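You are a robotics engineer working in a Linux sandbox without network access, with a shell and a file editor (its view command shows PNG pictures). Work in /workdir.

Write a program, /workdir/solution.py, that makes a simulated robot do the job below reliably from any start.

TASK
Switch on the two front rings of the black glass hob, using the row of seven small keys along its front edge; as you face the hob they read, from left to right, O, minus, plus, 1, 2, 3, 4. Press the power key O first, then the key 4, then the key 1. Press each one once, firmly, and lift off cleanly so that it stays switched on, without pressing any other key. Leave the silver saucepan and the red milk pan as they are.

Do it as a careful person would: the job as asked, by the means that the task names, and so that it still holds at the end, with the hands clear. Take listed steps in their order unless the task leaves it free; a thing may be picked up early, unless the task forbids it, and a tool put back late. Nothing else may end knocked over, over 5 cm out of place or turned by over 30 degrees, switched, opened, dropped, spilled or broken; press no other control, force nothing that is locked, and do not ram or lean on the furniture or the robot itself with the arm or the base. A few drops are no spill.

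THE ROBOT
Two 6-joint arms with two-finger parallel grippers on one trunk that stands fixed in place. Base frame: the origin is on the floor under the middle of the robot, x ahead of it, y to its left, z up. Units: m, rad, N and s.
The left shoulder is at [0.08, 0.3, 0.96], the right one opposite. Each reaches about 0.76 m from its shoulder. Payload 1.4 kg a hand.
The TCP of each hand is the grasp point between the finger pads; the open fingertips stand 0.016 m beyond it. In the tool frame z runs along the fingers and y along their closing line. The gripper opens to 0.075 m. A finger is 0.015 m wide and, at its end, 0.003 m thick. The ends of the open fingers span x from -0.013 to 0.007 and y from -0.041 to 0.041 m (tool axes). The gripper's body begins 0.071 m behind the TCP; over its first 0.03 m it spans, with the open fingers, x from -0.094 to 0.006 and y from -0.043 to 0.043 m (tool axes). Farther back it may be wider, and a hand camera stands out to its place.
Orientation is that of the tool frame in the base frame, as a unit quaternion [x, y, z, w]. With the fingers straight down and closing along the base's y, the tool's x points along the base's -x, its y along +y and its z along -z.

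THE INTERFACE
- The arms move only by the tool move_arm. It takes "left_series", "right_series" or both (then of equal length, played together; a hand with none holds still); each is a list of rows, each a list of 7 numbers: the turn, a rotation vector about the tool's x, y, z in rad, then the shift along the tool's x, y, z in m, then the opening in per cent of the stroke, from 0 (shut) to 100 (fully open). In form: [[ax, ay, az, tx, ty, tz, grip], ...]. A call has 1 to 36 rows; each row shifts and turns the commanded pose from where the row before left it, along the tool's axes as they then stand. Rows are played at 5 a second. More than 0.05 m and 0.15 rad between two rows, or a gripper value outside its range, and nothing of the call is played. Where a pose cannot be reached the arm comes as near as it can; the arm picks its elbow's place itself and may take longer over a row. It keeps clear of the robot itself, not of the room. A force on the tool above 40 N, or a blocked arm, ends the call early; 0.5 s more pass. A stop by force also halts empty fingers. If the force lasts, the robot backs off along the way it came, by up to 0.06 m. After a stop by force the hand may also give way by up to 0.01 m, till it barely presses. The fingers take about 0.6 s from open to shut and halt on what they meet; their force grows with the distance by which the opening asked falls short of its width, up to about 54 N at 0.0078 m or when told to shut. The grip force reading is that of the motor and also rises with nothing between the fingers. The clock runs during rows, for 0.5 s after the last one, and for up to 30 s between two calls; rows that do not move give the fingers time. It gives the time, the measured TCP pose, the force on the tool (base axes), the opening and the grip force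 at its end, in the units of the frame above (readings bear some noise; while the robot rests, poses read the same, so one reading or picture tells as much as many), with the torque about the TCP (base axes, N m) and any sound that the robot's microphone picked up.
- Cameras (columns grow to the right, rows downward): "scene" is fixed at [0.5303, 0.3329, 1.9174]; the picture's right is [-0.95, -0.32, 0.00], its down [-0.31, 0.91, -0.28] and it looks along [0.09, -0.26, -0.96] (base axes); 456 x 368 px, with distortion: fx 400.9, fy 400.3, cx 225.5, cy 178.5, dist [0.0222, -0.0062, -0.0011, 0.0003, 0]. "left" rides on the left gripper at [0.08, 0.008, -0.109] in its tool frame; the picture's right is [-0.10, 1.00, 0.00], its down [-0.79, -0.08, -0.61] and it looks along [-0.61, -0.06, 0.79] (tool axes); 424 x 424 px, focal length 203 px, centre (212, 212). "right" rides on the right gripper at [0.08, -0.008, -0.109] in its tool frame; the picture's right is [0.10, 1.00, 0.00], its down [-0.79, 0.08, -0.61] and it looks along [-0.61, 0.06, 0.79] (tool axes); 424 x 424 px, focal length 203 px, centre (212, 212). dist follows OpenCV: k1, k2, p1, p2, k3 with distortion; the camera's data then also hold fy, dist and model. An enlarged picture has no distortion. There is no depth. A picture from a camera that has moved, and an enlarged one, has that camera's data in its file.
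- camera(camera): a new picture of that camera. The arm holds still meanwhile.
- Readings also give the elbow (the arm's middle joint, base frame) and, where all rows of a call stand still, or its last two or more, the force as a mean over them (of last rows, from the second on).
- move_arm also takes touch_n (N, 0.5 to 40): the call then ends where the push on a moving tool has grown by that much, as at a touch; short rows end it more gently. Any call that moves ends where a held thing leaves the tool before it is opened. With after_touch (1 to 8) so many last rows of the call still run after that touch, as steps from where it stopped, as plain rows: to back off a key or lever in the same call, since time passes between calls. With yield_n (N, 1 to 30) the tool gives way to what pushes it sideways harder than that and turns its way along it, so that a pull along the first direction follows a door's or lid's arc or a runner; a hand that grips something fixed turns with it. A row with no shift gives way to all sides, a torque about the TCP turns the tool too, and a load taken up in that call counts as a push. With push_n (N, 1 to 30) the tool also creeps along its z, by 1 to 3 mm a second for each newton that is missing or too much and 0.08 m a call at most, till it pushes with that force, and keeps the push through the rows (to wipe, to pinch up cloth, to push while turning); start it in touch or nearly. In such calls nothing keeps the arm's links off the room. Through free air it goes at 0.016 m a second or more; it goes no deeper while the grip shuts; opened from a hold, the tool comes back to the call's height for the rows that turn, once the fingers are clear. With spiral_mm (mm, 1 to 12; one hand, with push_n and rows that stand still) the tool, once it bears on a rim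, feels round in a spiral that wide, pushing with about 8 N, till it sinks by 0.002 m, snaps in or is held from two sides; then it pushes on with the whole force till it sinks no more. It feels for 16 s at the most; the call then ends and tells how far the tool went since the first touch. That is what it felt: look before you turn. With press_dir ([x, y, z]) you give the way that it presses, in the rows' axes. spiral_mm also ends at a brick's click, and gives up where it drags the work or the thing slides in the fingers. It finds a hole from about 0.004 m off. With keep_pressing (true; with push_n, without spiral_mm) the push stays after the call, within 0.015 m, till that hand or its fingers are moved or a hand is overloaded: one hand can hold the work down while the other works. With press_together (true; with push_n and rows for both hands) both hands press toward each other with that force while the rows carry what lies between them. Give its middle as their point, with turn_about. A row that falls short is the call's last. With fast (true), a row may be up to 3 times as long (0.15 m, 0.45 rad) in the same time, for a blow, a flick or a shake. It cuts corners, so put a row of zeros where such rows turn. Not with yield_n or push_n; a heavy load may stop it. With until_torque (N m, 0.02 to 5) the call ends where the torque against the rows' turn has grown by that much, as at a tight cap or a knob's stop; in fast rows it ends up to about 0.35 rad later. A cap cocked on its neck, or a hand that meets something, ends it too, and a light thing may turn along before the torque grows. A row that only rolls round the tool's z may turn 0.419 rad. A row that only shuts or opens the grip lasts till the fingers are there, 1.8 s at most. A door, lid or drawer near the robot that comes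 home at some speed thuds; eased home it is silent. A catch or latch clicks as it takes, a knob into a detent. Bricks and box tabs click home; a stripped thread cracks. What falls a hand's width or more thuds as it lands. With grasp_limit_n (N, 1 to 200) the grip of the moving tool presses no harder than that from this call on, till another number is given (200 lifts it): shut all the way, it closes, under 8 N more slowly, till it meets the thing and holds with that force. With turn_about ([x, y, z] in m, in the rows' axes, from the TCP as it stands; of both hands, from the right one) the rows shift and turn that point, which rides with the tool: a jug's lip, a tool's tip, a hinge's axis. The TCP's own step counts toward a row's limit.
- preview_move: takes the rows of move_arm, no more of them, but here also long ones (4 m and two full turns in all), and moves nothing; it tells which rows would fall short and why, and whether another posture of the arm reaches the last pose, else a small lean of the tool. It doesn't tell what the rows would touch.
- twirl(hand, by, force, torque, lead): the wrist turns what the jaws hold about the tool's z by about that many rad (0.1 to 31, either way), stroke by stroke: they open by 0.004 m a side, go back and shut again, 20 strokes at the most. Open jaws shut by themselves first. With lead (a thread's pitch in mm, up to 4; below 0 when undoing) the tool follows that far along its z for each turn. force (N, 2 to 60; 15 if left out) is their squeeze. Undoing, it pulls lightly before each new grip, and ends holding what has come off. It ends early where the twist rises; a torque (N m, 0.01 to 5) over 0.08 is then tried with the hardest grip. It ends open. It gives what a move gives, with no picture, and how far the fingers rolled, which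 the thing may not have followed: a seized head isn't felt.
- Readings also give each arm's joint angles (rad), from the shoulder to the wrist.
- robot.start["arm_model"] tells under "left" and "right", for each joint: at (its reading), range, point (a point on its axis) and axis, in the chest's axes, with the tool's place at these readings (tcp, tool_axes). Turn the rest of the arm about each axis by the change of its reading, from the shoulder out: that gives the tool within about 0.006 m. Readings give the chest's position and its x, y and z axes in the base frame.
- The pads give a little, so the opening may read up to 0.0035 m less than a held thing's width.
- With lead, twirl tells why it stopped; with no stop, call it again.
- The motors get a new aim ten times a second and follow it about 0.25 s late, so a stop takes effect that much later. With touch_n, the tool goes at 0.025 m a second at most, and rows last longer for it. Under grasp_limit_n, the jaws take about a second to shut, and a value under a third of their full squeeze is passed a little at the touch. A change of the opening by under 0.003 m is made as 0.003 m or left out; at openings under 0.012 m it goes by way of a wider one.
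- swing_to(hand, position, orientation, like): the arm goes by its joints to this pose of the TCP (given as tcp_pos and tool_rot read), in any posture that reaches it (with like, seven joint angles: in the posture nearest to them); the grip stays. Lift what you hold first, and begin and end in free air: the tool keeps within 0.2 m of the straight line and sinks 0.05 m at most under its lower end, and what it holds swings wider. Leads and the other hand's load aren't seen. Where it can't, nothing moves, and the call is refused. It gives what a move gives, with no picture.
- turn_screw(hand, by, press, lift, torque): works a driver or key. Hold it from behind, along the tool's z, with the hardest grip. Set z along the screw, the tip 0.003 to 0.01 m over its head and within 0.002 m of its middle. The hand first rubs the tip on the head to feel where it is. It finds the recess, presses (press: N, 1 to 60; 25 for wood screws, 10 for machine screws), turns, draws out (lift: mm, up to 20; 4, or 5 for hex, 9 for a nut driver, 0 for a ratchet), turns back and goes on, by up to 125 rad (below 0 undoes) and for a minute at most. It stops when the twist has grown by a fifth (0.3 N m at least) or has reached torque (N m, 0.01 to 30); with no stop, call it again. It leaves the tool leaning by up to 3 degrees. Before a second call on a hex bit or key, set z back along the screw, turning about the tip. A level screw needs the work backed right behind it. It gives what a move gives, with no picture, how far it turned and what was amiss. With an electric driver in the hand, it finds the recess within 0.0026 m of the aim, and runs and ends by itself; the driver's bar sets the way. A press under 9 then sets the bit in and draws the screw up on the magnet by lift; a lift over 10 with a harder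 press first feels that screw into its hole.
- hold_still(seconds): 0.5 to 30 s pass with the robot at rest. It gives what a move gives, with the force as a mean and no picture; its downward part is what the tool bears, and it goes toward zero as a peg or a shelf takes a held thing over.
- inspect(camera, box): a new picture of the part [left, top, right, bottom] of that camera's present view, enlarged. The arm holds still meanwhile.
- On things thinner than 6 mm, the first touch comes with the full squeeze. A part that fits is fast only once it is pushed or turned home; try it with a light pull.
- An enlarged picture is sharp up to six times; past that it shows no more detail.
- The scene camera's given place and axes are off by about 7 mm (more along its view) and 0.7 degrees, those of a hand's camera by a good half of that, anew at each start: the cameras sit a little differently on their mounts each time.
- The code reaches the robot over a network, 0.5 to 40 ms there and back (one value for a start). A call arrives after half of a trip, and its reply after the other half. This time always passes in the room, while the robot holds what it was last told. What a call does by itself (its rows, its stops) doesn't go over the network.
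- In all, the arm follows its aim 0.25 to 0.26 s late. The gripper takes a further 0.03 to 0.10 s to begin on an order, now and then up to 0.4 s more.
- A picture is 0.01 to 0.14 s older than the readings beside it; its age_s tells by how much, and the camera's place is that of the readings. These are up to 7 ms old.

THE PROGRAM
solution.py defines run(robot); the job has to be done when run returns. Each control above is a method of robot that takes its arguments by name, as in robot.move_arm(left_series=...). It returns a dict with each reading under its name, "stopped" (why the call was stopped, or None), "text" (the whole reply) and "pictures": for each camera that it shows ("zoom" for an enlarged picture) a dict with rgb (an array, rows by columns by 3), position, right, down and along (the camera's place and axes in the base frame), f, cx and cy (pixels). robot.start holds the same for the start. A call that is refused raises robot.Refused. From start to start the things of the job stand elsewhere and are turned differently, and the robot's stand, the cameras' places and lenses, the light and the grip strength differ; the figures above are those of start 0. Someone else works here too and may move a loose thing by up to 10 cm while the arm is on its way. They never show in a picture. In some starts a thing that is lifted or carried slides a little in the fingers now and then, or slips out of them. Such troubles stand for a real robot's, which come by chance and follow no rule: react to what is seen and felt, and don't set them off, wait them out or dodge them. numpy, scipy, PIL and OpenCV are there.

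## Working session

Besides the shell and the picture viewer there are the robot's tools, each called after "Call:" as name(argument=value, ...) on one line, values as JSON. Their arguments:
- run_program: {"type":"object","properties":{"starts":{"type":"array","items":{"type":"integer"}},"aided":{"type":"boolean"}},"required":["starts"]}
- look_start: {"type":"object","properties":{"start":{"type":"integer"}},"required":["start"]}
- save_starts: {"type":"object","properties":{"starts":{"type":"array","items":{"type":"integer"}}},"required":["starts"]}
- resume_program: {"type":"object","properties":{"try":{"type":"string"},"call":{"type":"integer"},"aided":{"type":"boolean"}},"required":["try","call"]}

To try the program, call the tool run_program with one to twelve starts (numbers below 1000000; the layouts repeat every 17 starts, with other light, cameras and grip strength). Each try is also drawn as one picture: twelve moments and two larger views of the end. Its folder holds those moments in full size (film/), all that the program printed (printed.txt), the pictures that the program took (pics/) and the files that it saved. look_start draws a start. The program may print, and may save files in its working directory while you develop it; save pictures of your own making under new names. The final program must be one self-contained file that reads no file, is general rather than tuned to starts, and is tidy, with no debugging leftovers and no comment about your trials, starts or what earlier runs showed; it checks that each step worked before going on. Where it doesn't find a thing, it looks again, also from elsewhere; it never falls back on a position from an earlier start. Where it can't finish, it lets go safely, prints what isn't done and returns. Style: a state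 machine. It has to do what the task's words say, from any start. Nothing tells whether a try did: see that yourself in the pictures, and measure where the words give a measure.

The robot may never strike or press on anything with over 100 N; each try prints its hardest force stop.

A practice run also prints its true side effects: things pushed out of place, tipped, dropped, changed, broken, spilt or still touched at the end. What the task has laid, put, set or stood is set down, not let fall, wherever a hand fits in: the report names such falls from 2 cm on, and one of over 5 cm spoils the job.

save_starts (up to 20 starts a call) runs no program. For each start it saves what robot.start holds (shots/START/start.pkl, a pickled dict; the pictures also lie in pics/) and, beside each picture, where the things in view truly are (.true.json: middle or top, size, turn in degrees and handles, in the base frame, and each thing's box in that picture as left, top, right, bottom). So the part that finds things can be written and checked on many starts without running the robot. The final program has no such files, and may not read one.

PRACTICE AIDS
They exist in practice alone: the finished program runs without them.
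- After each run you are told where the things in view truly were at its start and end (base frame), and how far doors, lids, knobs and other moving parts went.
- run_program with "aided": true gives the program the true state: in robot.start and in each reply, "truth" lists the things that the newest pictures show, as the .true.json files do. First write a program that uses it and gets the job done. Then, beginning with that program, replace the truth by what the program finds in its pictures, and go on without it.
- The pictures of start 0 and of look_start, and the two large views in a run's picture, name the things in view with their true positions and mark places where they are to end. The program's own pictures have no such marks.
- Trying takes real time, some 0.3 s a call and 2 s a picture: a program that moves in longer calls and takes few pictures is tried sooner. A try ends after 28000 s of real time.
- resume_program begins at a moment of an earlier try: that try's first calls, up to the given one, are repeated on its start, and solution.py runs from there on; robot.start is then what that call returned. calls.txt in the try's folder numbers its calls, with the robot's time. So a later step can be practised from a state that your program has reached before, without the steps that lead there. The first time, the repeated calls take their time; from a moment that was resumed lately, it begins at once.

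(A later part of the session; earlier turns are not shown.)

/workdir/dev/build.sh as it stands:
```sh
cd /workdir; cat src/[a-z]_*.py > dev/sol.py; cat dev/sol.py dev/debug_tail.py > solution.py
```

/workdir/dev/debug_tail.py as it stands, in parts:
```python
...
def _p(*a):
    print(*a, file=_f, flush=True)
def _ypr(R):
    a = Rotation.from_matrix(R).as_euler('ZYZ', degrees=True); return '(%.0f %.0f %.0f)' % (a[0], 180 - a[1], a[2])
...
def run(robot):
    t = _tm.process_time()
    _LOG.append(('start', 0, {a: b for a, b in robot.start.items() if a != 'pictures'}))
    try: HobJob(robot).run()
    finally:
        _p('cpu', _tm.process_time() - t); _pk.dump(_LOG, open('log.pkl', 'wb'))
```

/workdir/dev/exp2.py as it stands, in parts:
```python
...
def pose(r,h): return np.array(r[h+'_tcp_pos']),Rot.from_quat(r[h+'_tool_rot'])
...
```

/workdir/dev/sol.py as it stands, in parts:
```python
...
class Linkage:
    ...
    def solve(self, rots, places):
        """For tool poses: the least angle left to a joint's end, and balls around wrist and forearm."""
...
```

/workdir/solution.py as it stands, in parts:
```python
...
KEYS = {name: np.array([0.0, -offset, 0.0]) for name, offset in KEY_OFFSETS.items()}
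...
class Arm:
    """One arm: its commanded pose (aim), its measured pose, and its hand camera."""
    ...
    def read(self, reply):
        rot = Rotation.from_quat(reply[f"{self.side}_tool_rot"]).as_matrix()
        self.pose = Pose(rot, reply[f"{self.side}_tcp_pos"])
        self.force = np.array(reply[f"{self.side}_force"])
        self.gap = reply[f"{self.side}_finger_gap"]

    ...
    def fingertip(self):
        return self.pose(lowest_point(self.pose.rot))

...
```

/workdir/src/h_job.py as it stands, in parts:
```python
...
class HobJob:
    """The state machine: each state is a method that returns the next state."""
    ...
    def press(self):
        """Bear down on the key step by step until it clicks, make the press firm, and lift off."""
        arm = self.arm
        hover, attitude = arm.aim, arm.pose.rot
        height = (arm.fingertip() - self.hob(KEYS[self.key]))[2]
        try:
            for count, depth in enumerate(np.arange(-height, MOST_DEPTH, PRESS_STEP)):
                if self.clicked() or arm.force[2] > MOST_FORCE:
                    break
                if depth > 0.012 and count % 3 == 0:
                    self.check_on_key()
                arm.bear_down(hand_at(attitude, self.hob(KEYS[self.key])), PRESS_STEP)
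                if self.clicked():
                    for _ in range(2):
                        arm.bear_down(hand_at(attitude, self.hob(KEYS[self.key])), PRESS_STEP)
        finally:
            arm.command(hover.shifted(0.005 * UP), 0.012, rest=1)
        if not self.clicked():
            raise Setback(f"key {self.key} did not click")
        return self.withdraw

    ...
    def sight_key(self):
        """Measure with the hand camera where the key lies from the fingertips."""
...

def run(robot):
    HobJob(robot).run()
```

Call:
run_program(starts=[0,2,13])

```text
start 0: the program ran to its end; ended at 79 s after 95 calls; force stops 0; side effects: none; picture: runs/009_start0/film.png
truly, at the start (base frame, m): hob power key middle [0.554, 0.258, 0.911], slid to -0.0 (shut 0.0, open 0.002); hob four zone key middle [0.554, -0.002, 0.911], slid to -0.0 (shut 0.0, open 0.002); hob one zone key middle [0.554, 0.118, 0.911], slid to -0.0 (shut 0.0, open 0.002); hob two zone key middle [0.554, 0.078, 0.911], slid to -0.0 (shut 0.0, open 0.002); hob three zone key middle [0.554, 0.038, 0.911], slid to -0.0 (shut 0.0, open 0.002); hob plus key middle [0.554, 0.178, 0.911], slid to -0.0 (shut 0.0, open 0.002); hob minus key middle [0.554, 0.218, 0.911], slid to -0.0 (shut 0.0, open 0.002); milk pan middle [0.647, 0.047, 0.962], turned -178.0 degrees; saucepan middle [0.798, 0.256, 0.97], turned 0.0 degrees; oven function knob middle [0.498, 0.276, 0.8], turned to -0.0 degrees (shut 0.0, open 180.0); oven temperature knob middle [0.498, -0.022, 0.8], turned to -0.0 degrees (shut 0.0, open 260.0); oven manual middle [0.735, 0.515, 0.915], turned 42.0 degrees; fridge door middle [0.527, -0.665, 1.065], turned to 0.0 degrees (shut 0.0, open 100.0);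 oven door middle [0.517, 0.128, 0.509], turned to -0.0 degrees (shut 0.0, open 86.0)
truly, at the end (base frame, m): hob power key middle [0.554, 0.258, 0.911], slid to -0.0 (shut 0.0, open 0.002); hob four zone key middle [0.554, -0.002, 0.911], slid to -0.0 (shut 0.0, open 0.002); hob one zone key middle [0.554, 0.118, 0.911], slid to -0.0 (shut 0.0, open 0.002); hob two zone key middle [0.554, 0.078, 0.911], slid to -0.0 (shut 0.0, open 0.002); hob three zone key middle [0.554, 0.038, 0.911], slid to -0.0 (shut 0.0, open 0.002); hob plus key middle [0.554, 0.178, 0.911], slid to -0.0 (shut 0.0, open 0.002); hob minus key middle [0.554, 0.218, 0.911], slid to -0.0 (shut 0.0, open 0.002); milk pan middle [0.647, 0.047, 0.962], turned -178.0 degrees; saucepan middle [0.798, 0.256, 0.97], turned 0.0 degrees; oven function knob middle [0.498, 0.276, 0.8], turned to -0.0 degrees (shut 0.0, open 180.0); oven temperature knob middle [0.498, -0.022, 0.8], turned to -0.0 degrees (shut 0.0, open 260.0); fridge door middle [0.527, -0.665, 1.065], turned to 0.0 degrees (shut 0.0, open 100.0)
truly, parts that move: hob power key slides from 0 (shut) to 2 (open) mm: -0 at the start, -0 to 1.4 on the way, -0 at the end; hob four zone key slides from 0 (shut) to 2 (open) mm: -0 at the start, -0 to 1.2 on the way, -0 at the end; hob one zone key slides from 0 (shut) to 2 (open) mm: -0 at the start, -0 to 1.2 on the way, -0 at the end; hob two zone key slides from 0 (shut) to 2 (open) mm: -0 at the start, -0 to -0 on the way, -0 at the end; hob three zone key slides from 0 (shut) to 2 (open) mm: -0 at the start, -0 to -0 on the way, -0 at the end; hob plus key slides from 0 (shut) to 2 (open) mm: -0 at the start, -0 to -0 on the way, -0 at the end; hob minus key slides from 0 (shut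) to 2 (open) mm: -0 at the start, -0 to -0 on the way, -0 at the end; oven function knob turns from 0 (shut) to 180 (open) degrees: -0 at the start, -0 to -0 on the way, -0 at the end
key O clicked
key 4 clicked
ring 4 glows
key 1 clicked
ring 1 glows
done: both front rings are on and the hands are clear

start 2: the program ran to its end; ended at 75 s after 87 calls; force stops 0; side effects: none; picture: runs/009_start2/film.png
truly, at the start (base frame, m): hob power key middle [0.604, 0.258, 0.911], slid to -0.0 (shut 0.0, open 0.002); hob four zone key middle [0.604, -0.002, 0.911], slid to -0.0 (shut 0.0, open 0.002); hob one zone key middle [0.604, 0.118, 0.911], slid to -0.0 (shut 0.0, open 0.002); hob two zone key middle [0.604, 0.078, 0.911], slid to -0.0 (shut 0.0, open 0.002); hob three zone key middle [0.604, 0.038, 0.911], slid to -0.0 (shut 0.0, open 0.002); hob plus key middle [0.604, 0.178, 0.911], slid to -0.0 (shut 0.0, open 0.002); hob minus key middle [0.604, 0.218, 0.911], slid to -0.0 (shut 0.0, open 0.002); milk pan middle [0.701, -0.044, 0.962], turned -177.0 degrees; saucepan middle [0.735, 0.194, 0.97], turned 179.0 degrees; oven function knob middle [0.548, 0.276, 0.8], turned to -0.0 degrees (shut 0.0, open 180.0); oven temperature knob middle [0.548, -0.022, 0.8], turned to -0.0 degrees (shut 0.0, open 260.0); white tub middle [0.375, 0.635, 0.92], turned 0.0 degrees; lid middle [0.375, 0.635, 0.935], turned 0.0 degrees; fridge door middle [0.577, -0.665, 1.065], turned to 0.0 degrees (shut 0.0, open 100.0); oven manual middle [0.785, 0.515, 0.915], turned 42.0 degrees; oven door middle [0.567, 0.128, 0.509], turned to -0.0 degrees (shut 0.0, open 86.0)
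truly, at the end (base frame, m): hob power key middle [0.604, 0.258, 0.911], slid to -0.0 (shut 0.0, open 0.002); hob four zone key middle [0.604, -0.002, 0.911], slid to -0.0 (shut 0.0, open 0.002); hob one zone key middle [0.604, 0.118, 0.911], slid to -0.0 (shut 0.0, open 0.002); hob two zone key middle [0.604, 0.078, 0.911], slid to -0.0 (shut 0.0, open 0.002); hob three zone key middle [0.604, 0.038, 0.911], slid to -0.0 (shut 0.0, open 0.002); hob plus key middle [0.604, 0.178, 0.911], slid to -0.0 (shut 0.0, open 0.002); hob minus key middle [0.604, 0.218, 0.911], slid to -0.0 (shut 0.0, open 0.002); milk pan middle [0.701, -0.044, 0.962], turned -177.0 degrees; saucepan middle [0.735, 0.194, 0.97], turned 179.0 degrees; lid middle [0.375, 0.635, 0.935], turned 0.0 degrees; oven function knob middle [0.548, 0.276, 0.8], turned to -0.0 degrees (shut 0.0, open 180.0); white tub middle [0.375, 0.635, 0.92], turned 0.0 degrees
truly, parts that move: hob power key slides from 0 (shut) to 2 (open) mm: -0 at the start, -0 to 1.2 on the way, -0 at the end; hob four zone key slides from 0 (shut) to 2 (open) mm: -0 at the start, -0 to 1.1 on the way, -0 at the end; hob one zone key slides from 0 (shut) to 2 (open) mm: -0 at the start, -0 to 1.2 on the way, -0 at the end; hob two zone key slides from 0 (shut) to 2 (open) mm: -0 at the start, -0 to -0 on the way, -0 at the end; hob three zone key slides from 0 (shut) to 2 (open) mm: -0 at the start, -0 to -0 on the way, -0 at the end; hob plus key slides from 0 (shut) to 2 (open) mm: -0 at the start, -0 to -0 on the way, -0 at the end; hob minus key slides from 0 (shut) to 2 (open) mm: -0 at the start, -0 to -0 on the way, -0 at the end; oven function knob turns from 0 (shut) to 180 (open) degrees: -0 at the start, -0 to -0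 on the way, -0 at the end
key O clicked
key 4 clicked
ring 4 glows
key 1 clicked
ring 1 glows
done: both front rings are on and the hands are clear

start 13: the program ran to its end; ended at 99 s after 113 calls; force stops 0; side effects: none; picture: runs/009_start13/film.png
truly, at the start (base frame, m): hob power key middle [0.554, 0.258, 0.911], slid to -0.0 (shut 0.0, open 0.002); hob four zone key middle [0.554, -0.002, 0.911], slid to -0.0 (shut 0.0, open 0.002); hob one zone key middle [0.554, 0.118, 0.911], slid to -0.0 (shut 0.0, open 0.002); hob two zone key middle [0.554, 0.078, 0.911], slid to -0.0 (shut 0.0, open 0.002); hob three zone key middle [0.554, 0.038, 0.911], slid to -0.0 (shut 0.0, open 0.002); hob plus key middle [0.554, 0.178, 0.911], slid to -0.0 (shut 0.0, open 0.002); hob minus key middle [0.554, 0.218, 0.911], slid to -0.0 (shut 0.0, open 0.002); milk pan middle [0.75, -0.04, 0.962], turned -61.0 degrees; saucepan middle [0.65, 0.236, 0.97], turned -178.0 degrees; oven function knob middle [0.498, 0.276, 0.8], turned to -0.0 degrees (shut 0.0, open 180.0); oven temperature knob middle [0.498, -0.022, 0.8], turned to -0.0 degrees (shut 0.0, open 260.0); oven manual middle [0.735, 0.515, 0.915], turned 42.0 degrees; fridge door middle [0.527, -0.665, 1.065], turned to 0.0 degrees (shut 0.0, open 100.0); oven door middle [0.517, 0.128, 0.509], turned to -0.0 degrees (shut 0.0, open 86.0)
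truly, at the end (base frame, m): hob power key middle [0.554, 0.258, 0.911], slid to -0.0 (shut 0.0, open 0.002); hob four zone key middle [0.554, -0.002, 0.911], slid to -0.0 (shut 0.0, open 0.002); hob one zone key middle [0.554, 0.118, 0.911], slid to -0.0 (shut 0.0, open 0.002); hob two zone key middle [0.554, 0.078, 0.911], slid to -0.0 (shut 0.0, open 0.002); hob three zone key middle [0.554, 0.038, 0.911], slid to -0.0 (shut 0.0, open 0.002); hob plus key middle [0.554, 0.178, 0.911], slid to -0.0 (shut 0.0, open 0.002); hob minus key middle [0.554, 0.218, 0.911], slid to -0.0 (shut 0.0, open 0.002); milk pan middle [0.75, -0.04, 0.962], turned -61.0 degrees; saucepan middle [0.65, 0.236, 0.97], turned -178.0 degrees; oven function knob middle [0.498, 0.276, 0.8], turned to -0.0 degrees (shut 0.0, open 180.0); oven temperature knob middle [0.498, -0.022, 0.8], turned to -0.0 degrees (shut 0.0, open 260.0); fridge door middle [0.527, -0.665, 1.065], turned to 0.0 degrees (shut 0.0, open 100.0)
truly, parts that move: hob power key slides from 0 (shut) to 2 (open) mm: -0 at the start, -0 to 1.1 on the way, -0 at the end; hob four zone key slides from 0 (shut) to 2 (open) mm: -0 at the start, -0 to 1.2 on the way, -0 at the end; hob one zone key slides from 0 (shut) to 2 (open) mm: -0 at the start, -0 to 1.2 on the way, -0 at the end; hob two zone key slides from 0 (shut) to 2 (open) mm: -0 at the start, -0 to -0 on the way, -0 at the end; hob three zone key slides from 0 (shut) to 2 (open) mm: -0 at the start, -0 to -0 on the way, -0 at the end; hob plus key slides from 0 (shut) to 2 (open) mm: -0 at the start, -0 to -0 on the way, -0 at the end; hob minus key slides from 0 (shut) to 2 (open) mm: -0 at the start, -0 to -0 on the way, -0 at the end; oven function knob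 turns from 0 (shut) to 180 (open) degrees: -0 at the start, -0 to -0 on the way, -0 at the end
key O clicked
close_in: the hand camera does not make out key 4
key 4 clicked
ring 4 glows
close_in: the hand camera does not make out key 1
key 1 clicked
ring 1 glows
done: both front rings are on and the hands are clear
```

```bash
cd /workdir && cut -c1-150 runs/009_start0/dbg.txt | grep -v " rim \|handle\|mount" | sed -n '8,200p'
```

```text
PLAN O left (-15 28 0) room 2.5 score 5.7 away [-8.9 -0.   4.5] 1
   mv 14 l tip [478.6 263.6 969.7] lag [-2.4  2.6  1.9] rot [ 0.2 -0.2  0.6] F [-4.   0.8 -2.2]
   fit 15 f718 O:0.90 -:0.88 +:0.88 rot [ 0.7  0.7 -0.1]
   sight O key [556.5 258.9 909.5] key-tip [ 77.9  -4.7 -60.2]
   mv 17 l tip [522.9 258.  936.6] lag [-3.6  1.8  0.9] rot [-0.   0.3  0.3] F [-4.5  0.2 -1.2]
   fit 18 f643 +:0.83 O:0.90 -:0.88 rot [ 0.6  0.6 -0.3]
   sight O key [556.8 256.9 909.8] key-tip [ 33.8  -1.1 -26.8]
   mv 20 l tip [559.4 255.9 924.5] lag [-1.1  0.7  3.6] rot [-0.1 -0.2  0.1] F [-5.3 -0.1 -1.9]
   fit 21 f578 O:0.88 -:0.88 +:0.82 rot [ 0.5  0.6 -0.4]
   sight O key [557.  255.2 909.5] key-tip [ -2.4  -0.7 -15. ]
   mv 22 l tip [560.2 255.4 923.5] lag [1.3 0.7 6.6] rot [-0.  -0.5 -0. ] F [ 1.1 -0.8  1.8]
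   mv 23 l tip [556.7 255.6 915.6] lag [0.2 1.  2.6] rot [-0.   0.1  0. ] F [2.8 1.3 1.2]
   mv 24 l tip [556.4 254.8 911.3] lag [-0.3  0.4  2.4] rot [ 0.   0.4 -0.1] F [3.2 0.  2.2]
   !! 25 move_arm heard: click
   mv 25 l tip [557.4 255.1 909.9] lag [0.2 0.4 5. ] rot [ 0.1  0.2 -0.1] F [7.9 0.5 5.5]
   mv 26 l tip [557.4 255.2 909.6] lag [0.4 0.4 8.7] rot [ 0.1 -0.3 -0.1] F [-0.2 -0.2  4. ]
   mv 27 l tip [557.5 254.9 909.5] lag [ 0.7  0.2 12.5] rot [ 0.1 -0.9 -0.2] F [-0.2  0.2  5.9]
   mv 28 l tip [560.5 255.1 928.3] lag [-0.1 -0.1  2.4] rot [-0.1 -0.7  0. ] F [-4.9  1.2 -1.3]
   mv 30 l tip [484.3 256.1 964.3] lag [ 4.3  1.1 -1.9] rot [ 0.  -0.1 -0.1] F [9.2 0.4 3.2]
   mv 31 l tip [ 288.4  299.  1044.5] lag [2.7 0.1 2.6] rot [ 0.  -0.3 -0.4] F [ 3.  -2.1  4.6]
   mv 37 r tip [ 290.4 -302.1 1041.3] lag [ 0.9 -1.  -2.3] rot [ 0.   0.1 -0.1] F [0.5 0.7 0.4]
PLAN 4 right (30 42 75) room 2.2 score 5.1 away [-7.1 -0.   7.1] 2
   mv 39 r tip [439.6  -7.4 985.6] lag [-3.5 -3.4 -1.7] rot [-0.4  0.2  0.4] F [-3.  -3.1 -1.7]
   mv 41 r tip [495.4  -2.2 989.1] lag [-2.3 -0.7  2.2] rot [ 0.1 -0.4  0. ] F [-4.7 -1.3 -1.6]
   fit 42 f736 4:0.87 2:0.86 3:0.81 rot [ 2.3 -1.3 -0.6]
   sight 4 key [556.3   2.7 922.6] key-tip [ 60.9   4.9 -66.6]
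   mv 44 r tip [529.7   2.5 958.1] lag [-3.4 -0.7  0.4] rot [-0.2  0.  -0.1] F [-5.3 -2.1 -1. ]
   fit 45 f662 2:0.90 4:0.87 3:0.82 rot [ 2.1 -1.1 -0.7]
   sight 4 key [555.3   2.2 921.6] key-tip [ 25.5  -0.4 -36.5]
   mv 47 r tip [555.6   1.7 935.3] lag [-3.1 -1.1  2.1] rot [-0.1  0.5 -0.1] F [-4.5 -2.2 -1.1]
   fit 48 f590 4:0.87 2:0.88 3:0.82 rot [ 1.9 -1.  -0.9]
   sight 4 key [554.8   1.9 920.8] key-tip [ -0.7   0.2 -14.5]
   mv 49 r tip [557.5   3.9 937. ] lag [-0.7  0.8  7.7] rot [ 0.2 -0.2 -0.1] F [3.  0.9 2.9]
   mv 50 r tip [556.4   2.9 930.6] lag [-0.   1.2  5.2] rot [ 0.2 -0.4 -0.1] F [0.9 0.1 0. ]
   mv 51 r tip [554.6   2.  926.8] lag [-0.7  1.   5.4] rot [ 0.2 -0.3 -0.2] F [-4.  -1.3 -0.9]
   mv 52 r tip [555.5   2.2 926.1] lag [0.  1.2 8.7] rot [ 0.3 -0.6 -0.1] F [0.6 0.7 2.1]
   mv 53 r tip [555.1   1.8 921.9] lag [0.1 1.  8.5] rot [ 0.3 -0.7 -0.2] F [ 0.8 -0.2  2.1]
   mv 54 r tip [555.4   2.1 919.8] lag [ 0.5  1.2 10.3] rot [ 0.5 -0.9 -0.2] F [-0.1  0.3  1.7]
   mv 55 r tip [555.8   2.5 919.3] lag [ 1.2  1.6 13.7] rot [ 0.7 -1.3 -0.2] F [-4.2 -2.3  1.1]
   mv 56 r tip [556.    4.3 918.3] lag [ 2.   3.7 16.7] rot [ 1.1 -1.8  0.1] F [-5.9 -1.6  1.6]
   mv 57 r tip [557.    2.6 918.3] lag [ 3.7  3.6 20.5] rot [ 1.5 -2.   0.2] F [-1.8 -0.7  4.4]
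   fit 58 f570 2:0.82 3:0.81 4:0.71 rot [ 1.9 -0.8 -1.4]
   fit 59 f328 1:0.86 3:0.86 2:0.85 4:0.78 rot [ 2.  -0.8 -1.2]
   sight 4 key [553.6   1.3 919.7] key-tip [-3.4 -1.3  1.4]
   !! 60 move_arm heard: click
   mv 60 r tip [557.3   2.9 917.4] lag [ 6.2  4.6 23.5] rot [ 1.9 -2.6  0.4] F [0.6 0.7 5.8]
   mv 61 r tip [557.8   4.  917.3] lag [ 9.   6.6 27.2] rot [ 2.9 -3.3  0.4] F [2.1 1.9 5.9]
   mv 62 r tip [556.8   5.  916.8] lag [10.8  9.3 30.6] rot [ 3.6 -4.1  0.5] F [-4.9 -2.5  3.6]
   mv 63 r tip [558.    2.5 939. ] lag [-0.8 -0.4  0.7] rot [ 0.2  0.  -0. ] F [-5.1 -2.4 -1.5]
   mv 65 r tip [482.1   3.7 975.2] lag [ 3.9  1.1 -3.3] rot [0.1 0.3 0.3] F [4.9 2.5 1.4]
   mv 66 r tip [424.6  -0.1 978.5] lag [ 1.2 -1.1 -3.9] rot [-0.4  0.9  0.3] F [6.5 3.4 2.2]
   mv 67 r tip [ 292.6 -298.3 1045.1] lag [3.5 0.5 1.1] rot [-0.  -0.7 -0.3] F [-0.8  0.4 -0.7]
   glow 68 4 True
PLAN 1 left (-30 35 -30) room 2.5 score 5.6 away [-8.9 -0.   4.5] 1
   mv 74 l tip [466.7 125.2 969.1] lag [-3.2  4.  -0.1] rot [0.7 0.5 0.1] F [-3.7  1.8 -2.2]
   fit 75 f598 +:0.82 2:0.89 1:0.86 rot [0.4 0.8 0.2]
   sight 1 key [555.9 119.3 911.3] key-tip [ 89.2  -5.9 -57.8]
   mv 77 l tip [522.4 115.2 940.2] lag [-4.5  0.1  0.7] rot [ 0.1  0.4 -0.1] F [-5.9  0.3  0.2]
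   fit 78 f501 +:0.81 2:0.85 1:0.85 rot [0.4 0.8 0.4]
   sight 1 key [555.8 119.1 911.7] key-tip [ 33.4   4.  -28.5]
   mv 80 l tip [558.3 118.  926.1] lag [-2.3 -0.9  3. ] rot [-0.3 -0.4  0. ] F [-5.3  1.1 -1.3]
   fit 81 f433 1:0.87 +:0.84 2:0.72 rot [0.4 0.8 0.4]
   sight 1 key [555.5 117.5 911.6] key-tip [ -2.7  -0.6 -14.4]
   mv 82 l tip [558.2 116.2 925. ] lag [-0.5 -2.4  5.9] rot [-0.3 -0.6 -0.2] F [ 7.  -0.7  2.4]
   mv 83 l tip [555.4 118.4 916.8] lag [-1.2 -1.1  1.8] rot [-0.  -0.  -0.1] F [ 2.5 -1.8  0.7]
   mv 84 l tip [555.7 117.8 912.4] lag [-1.  -1.1  1.4] rot [ 0.1 -0.  -0.1] F [ 7.8 -1.6  1.2]
   mv 85 l tip [556.6 117.1 911.1] lag [-0.  -1.5  4. ] rot [-0.  -0.3 -0.2] F [ 5.7 -1.8  2.6]
   !! 86 move_arm heard: click
   mv 86 l tip [557.3 116.8 910.2] lag [ 1.3 -2.   7.1] rot [-0.1 -0.6 -0.2] F [ 3.5 -1.   4.6]
   mv 87 l tip [557.8 116.2 909.8] lag [ 2.8 -3.  10.6] rot [-0.4 -1.4 -0.3] F [ 4.8 -1.4  6. ]
   mv 88 l tip [558.  116.8 909.5] lag [ 4.4 -3.2 14.2] rot [-0.7 -1.9 -0.4] F [2.5 0.  5.6]
   mv 89 l tip [559.7 116.7 930.8] lag [-0.8 -2.3  2.7] rot [-0.3 -0.2 -0.1] F [-1.8  0.4  0. ]
   mv 91 l tip [483.3 118.7 965.2] lag [ 3.3 -0.1 -3.1] rot [ 0.   0.  -0.3] F [ 8.4 -1.   3.1]
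   mv 92 l tip [ 289.8  298.1 1045.2] lag [ 2.9 -2.   2.1] rot [-0.1 -0.5 -0.1] F [ 0.6 -1.  -0.3]
   glow 93 1 True
   glow 94 1 True
   glow 95 4 True
cpu 10.160318957000001
```

```bash
cd /workdir && cut -c1-150 runs/009_start13/dbg.txt | grep  "PLAN\|fit\|SETB\|sight\|!!"
```

```text
   fit 6 f1400 4:0.85 +:0.88 -:0.88 O:0.87 1:0.85 3:0.83 2:0.83 rot [0. 0. 0.]
PLAN O left (-60 48 -60) room 2.1 score 5.1 away [-4.5  7.7  4.5] 1
   fit 15 f805 1:0.76 O:0.83 +:0.83 -:0.81 rot [-0.8  0.1  2.4]
   sight O key [548.8 260.7 916.4] key-tip [ 47.5 -67.6 -54.9]
   fit 18 f736 -:0.78 +:0.82 O:0.82 rot [-0.5  0.1  2. ]
   sight O key [549.1 258.4 916. ] key-tip [ 17.6 -29.9 -31.9]
   fit 21 f668 -:0.75 +:0.82 O:0.80 rot [-0.6  0.1  1.6]
   sight O key [550.2 257.1 914.7] key-tip [ -2.2  -1.3 -16.5]
   !! 26 move_arm heard: click
PLAN 4 left (0 42 -45) room 2.5 score 5.6 away [-8.9 -0.   4.5] 1
   fit 39 f790 4:0.85 2:0.71 1:0.66 rot [-2.   0.3 -0.7]
   fit 40 f399 +:0.61 4:0.92 2:0.77 1:0.69 3:0.60 rot [-0.9  0.3  1.4]
SETBACK close_in the hand camera does not make out key 4
PLAN 4 left (-30 42 -60) room 2.5 score 5.6 away [-8.9 -0.   4.5] 1
   fit 50 f755 2:0.68 4:0.89 3:0.80 rot [-1.2  0.6  0.7]
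   sight 4 key [552.1  -2.5 908.5] key-tip [ 81.4  -1.  -63.2]
   fit 53 f668 4:0.88 3:0.68 2:0.60 rot [-1.4  0.3  0.8]
   sight 4 key [554.6  -0.8 910.3] key-tip [ 37.5   3.6 -26.3]
   fit 56 f582 2:0.66 4:0.86 rot [-1.5  0.1  0.9]
   sight 4 key [554.1  -1.3 911.9] key-tip [ -2.2   1.2 -12.5]
   !! 62 move_arm heard: click
PLAN 1 left (0 35 0) room 2.5 score 5.7 away [-8.9 -0.   4.5] 1
   fit 76 f602 2:0.88 +:0.82 1:0.65 rot [-1.4  0.6  0.5]
   fit 77 f282 3:0.83 2:0.92 -:0.90 +:0.85 4:0.80 O:0.70 1:0.70 rot [-1.   0.6  1.3]
   sight 1 key [553.  119.4 908.3] key-tip [ 87.   -3.4 -53.9]
   fit 80 f507 2:0.87 +:0.80 1:0.62 rot [-1.2  0.4  1.3]
   fit 81 f229 1:0.68 2:0.92 +:0.87 4:0.78 -:0.73 3:0.71 O:0.59 rot [-1.1  0.4  1.5]
SETBACK close_in the hand camera does not make out key 1
PLAN 1 left (0 35 30) room 2.5 score 5.7 away [-8.9 -0.   4.5] 1
   fit 91 f648 1:0.73 2:0.89 +:0.80 rot [-1.2  0.3  0.8]
   fit 92 f300 1:0.80 2:0.93 -:0.91 +:0.84 4:0.84 3:0.78 O:0.73 rot [-0.9  0.2  1.4]
   sight 1 key [552.2 120.2 908.2] key-tip [ 88.4  -1.7 -52.3]
   fit 95 f563 +:0.81 2:0.86 1:0.77 rot [-1.1  0.1  1.4]
   fit 96 f252 -:0.87 2:0.88 4:0.87 +:0.87 1:0.85 3:0.83 O:0.67 rot [-1.1  0.1  1.5]
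   sight 1 key [553.5 120.9 908.9] key-tip [ 31.3   1.2 -28. ]
   fit 99 f501 +:0.82 1:0.81 2:0.78 rot [-1.2  0.   1.3]
   sight 1 key [553.9 120.  909.3] key-tip [ -0.3  -1.7 -12.4]
   !! 104 move_arm heard: click
```

```bash
cd /workdir && cat > dev/fits.py <<'E'
import pickle,sys,numpy as np,cv2
run=sys.argv[1]; ids=list(map(int,sys.argv[2:]))
L=pickle.load(open(f'runs/{run}/log.pkl','rb'))
ims=[]
for e in L:
    if e[0]=='fit' and e[1] in ids:
        im=e[2]; s=420/max(im.shape[:2]); im=cv2.resize(im,None,fx=s,fy=s); c=np.zeros((420,420,3),np.uint8); c[:im.shape[0],:im.shape[1]]=im
        cv2.putText(c,str(e[1]),(5,15),0,0.5,(255,255,0)); ims.append(c)
while len(ims)%3: ims.append(ims[0]*0)
cv2.imwrite('/tmp/f.png',np.vstack([np.hstack(ims[i:i+3]) for i in range(0,len(ims),3)])[...,::-1])
E
python3 dev/fits.py 009_start13 39 40 56 76 80 81
```

```text
(no output)
```

View /tmp/f.png

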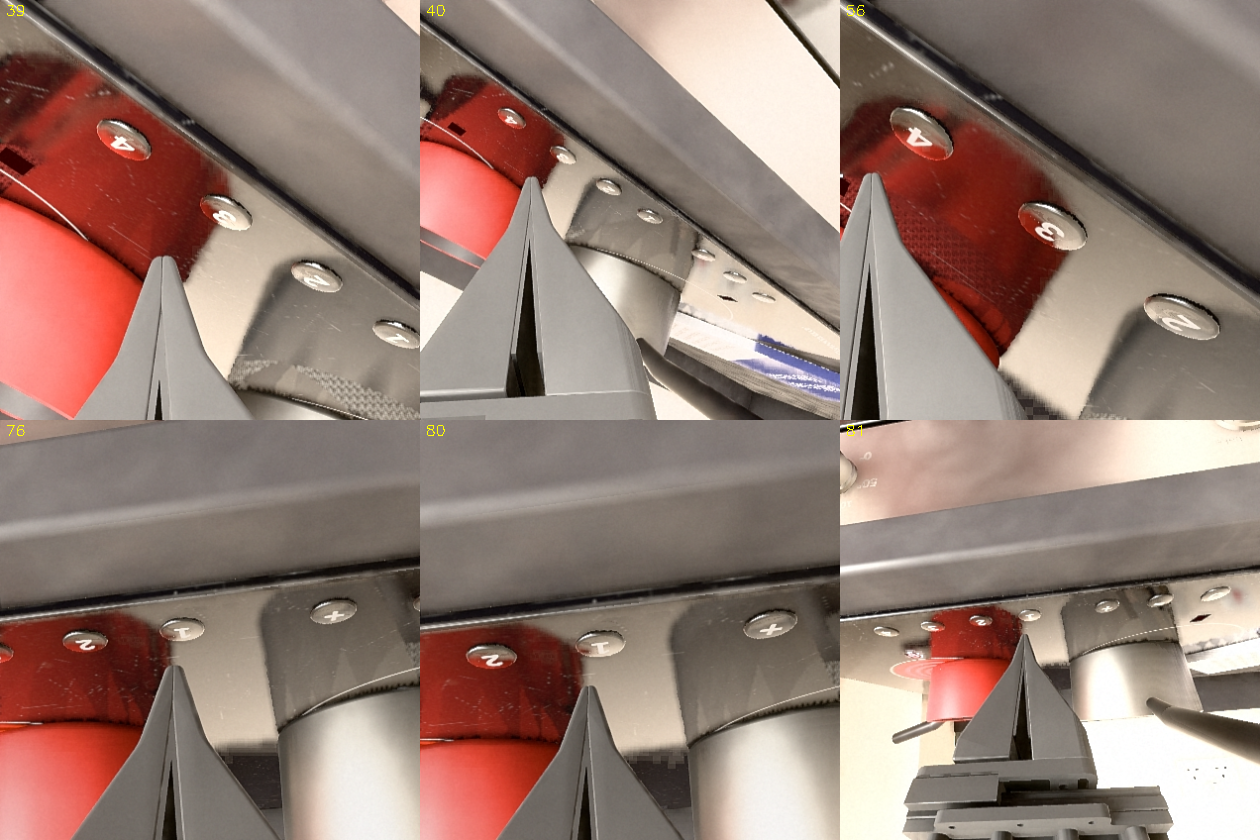

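```bash
cd /workdir && cat > dev/t_k.py <<'E'
import pickle,sys,glob,numpy as np
from scipy.spatial.transform import Rotation as R
np.set_printoptions(precision=3,suppress=True,linewidth=200)
def fk(m,chest,q):
    Rm=np.eye(3); t=np.zeros(3); ax=[];pt=[]
    for a,p,q0,qq in zip(np.array(m['axis']),np.array(m['point']),m['at'],q):
        ax.append(Rm@a); pt.append(Rm@p+t)
        r=R.from_rotvec(a*(qq-q0)).as_matrix(); t=Rm@(p-r@p)+t; Rm=Rm@r
    return np.array(ax),np.array(pt)+chest,Rm@m['tcp']+t+chest
for run in sys.argv[1:]:
    L=pickle.load(open(f'runs/{run}/log.pkl','rb')); st=L[0][2]
    for side in ('left','right'):
        D=[];T=[]
        for e in L:
            if e[0]!='mv' or e[2]!=side: continue
            r=e[5]; q=r[side+'_joint angles']; ax,pt,tcp=fk(st['arm_model'][side],np.array(st['chest position']),q)
            keep=[0,1,3,4,5,6]
            J=np.vstack([np.cross(ax,tcp-pt).T,ax.T])[:,keep]
            d=np.concatenate([e[4]-np.array(r[side+'_tcp_pos']),R.from_matrix(e[3]@R.from_quat(r[side+'_tool_rot']).as_matrix().T).as_rotvec()])
            D.append(np.linalg.solve(J,d)); T.append(-J.T@np.concatenate([r[side+'_force'],r[side+'_moment']]))
        D=np.array(D);T=np.array(T)
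        if len(D)<8: continue
        out=[]
        for j in range(6):
            k,b=np.polyfit(D[:,j],T[:,j],1); out.append('%5.1f(%+.2f r%.2f)'%(k,b,np.corrcoef(D[:,j],T[:,j])[0,1]))
        print(run,side,len(D),' '.join(out))
        if run==sys.argv[1] and side=='right': print(np.round(np.degrees(D),1)[3:])
E
python3 dev/t_k.py 009_start0 009_start2 009_start13
```

```text
009_start0 left 28  17.7(+0.12 r0.14)  -8.8(+0.76 r-0.06) 108.8(+0.33 r0.77) -15.9(+0.36 r-0.15)   7.7(-0.01 r0.14)   6.2(-0.01 r0.29)
009_start0 right 23  38.1(-0.10 r0.34)  36.6(+0.30 r0.40)  93.6(-0.04 r0.73)   0.5(+0.03 r0.01)   5.8(+0.08 r0.27)  -0.0(-0.00 r-0.00)
[[ 0.2  0.7 -0.9 -0.2  0.3  0.6]
 [-0.1  0.8 -0.8  0.4 -0.1  0.1]
 [-0.2  0.7 -0.9  0.1 -0.4 -0.1]
 [-0.   0.5 -0.1 -0.9  0.  -0.1]
 [-0.1  0.5  0.8 -1.1 -0.1 -0.2]
 [-0.2  0.5  0.2 -0.1 -0.2 -0.2]
 [-0.2  0.6  0.1 -0.3 -0.2 -0.3]
 [-0.2  0.7  0.5 -0.6 -0.2 -0.2]
 [-0.2  0.8  0.3 -0.3 -0.3 -0.2]
 [-0.1  1.   0.1 -0.1 -0.2 -0.3]
 [-0.1  1.2  0.3 -0.1 -0.2 -0.3]
 [-0.2  1.3  0.4  0.4  0.  -0.2]
 [-0.   1.4  0.9  0.2  0.5 -0.2]
 [ 0.1  1.3  1.3  0.6  0.8 -0.1]
 [ 0.2  1.3  1.4  1.6  1.2 -0.4]
 [ 0.   1.5  1.1  2.7  1.4 -0.6]
 [ 0.1  0.3 -0.4  0.2  0.2 -0.1]
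 [ 0.3 -1.1  0.8  0.1  0.6  0.3]
 [ 0.4 -0.9  0.7 -0.8  0.5  0.4]
 [-0.3 -0.2  0.   0.8 -0.4 -0.5]]
009_start2 left 45  33.7(-0.02 r0.33)  33.8(+0.29 r0.33) 105.3(-0.26 r0.71)  11.1(+0.02 r0.12)  -5.1(+0.05 r-0.19)   4.5(+0.01 r0.22)
009_start13 left 50  33.4(-0.09 r0.23)  11.6(+0.42 r0.14)  67.1(-0.02 r0.59)  -2.1(+0.09 r-0.02)   4.0(-0.00 r0.19)   4.7(-0.01 r0.23)
```

```bash
cd /workdir && python3 - <<'E'
p='src/h_job.py'
s=open(p).read()
s=s.replace("for _ in range(2):\n                        arm.bear_down","for _ in range(3):\n                        arm.bear_down")
open(p,'w').write(s)
p='dev/debug_tail.py'
s=open(p).read()
s=s.replace('''def run(robot):''','''_JOB = [None]
_oldcmd = Arm.command
def _cmd(s, aim, step, rest=0):
    j = _JOB[0]
    if step == 0.012 and rest == 1:
        keep = j.hob, j.hob_in_hand
        try:
            j.sight_key()
            _p('PRESSED', j.key, _ypr(j.plan.rot), 'key-tip', (j.hob(KEYS[j.key]) - s.fingertip()) * 1000, 'lag', (s.pose.pos - s.aim.pos) * 1000)
        except Setback: _p('PRESSED', j.key, 'unseen')
        j.hob, j.hob_in_hand = keep
    _oldcmd(s, aim, step, rest)
Arm.command = _cmd
def run(robot):''').replace("try: HobJob(robot).run()","_JOB[0] = HobJob(robot)\n    try: _JOB[0].run()")
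open(p,'w').write(s)
E
sh dev/build.sh; python3 -c "import ast;ast.parse(open('solution.py').read())"
```

```text
(no output)
```

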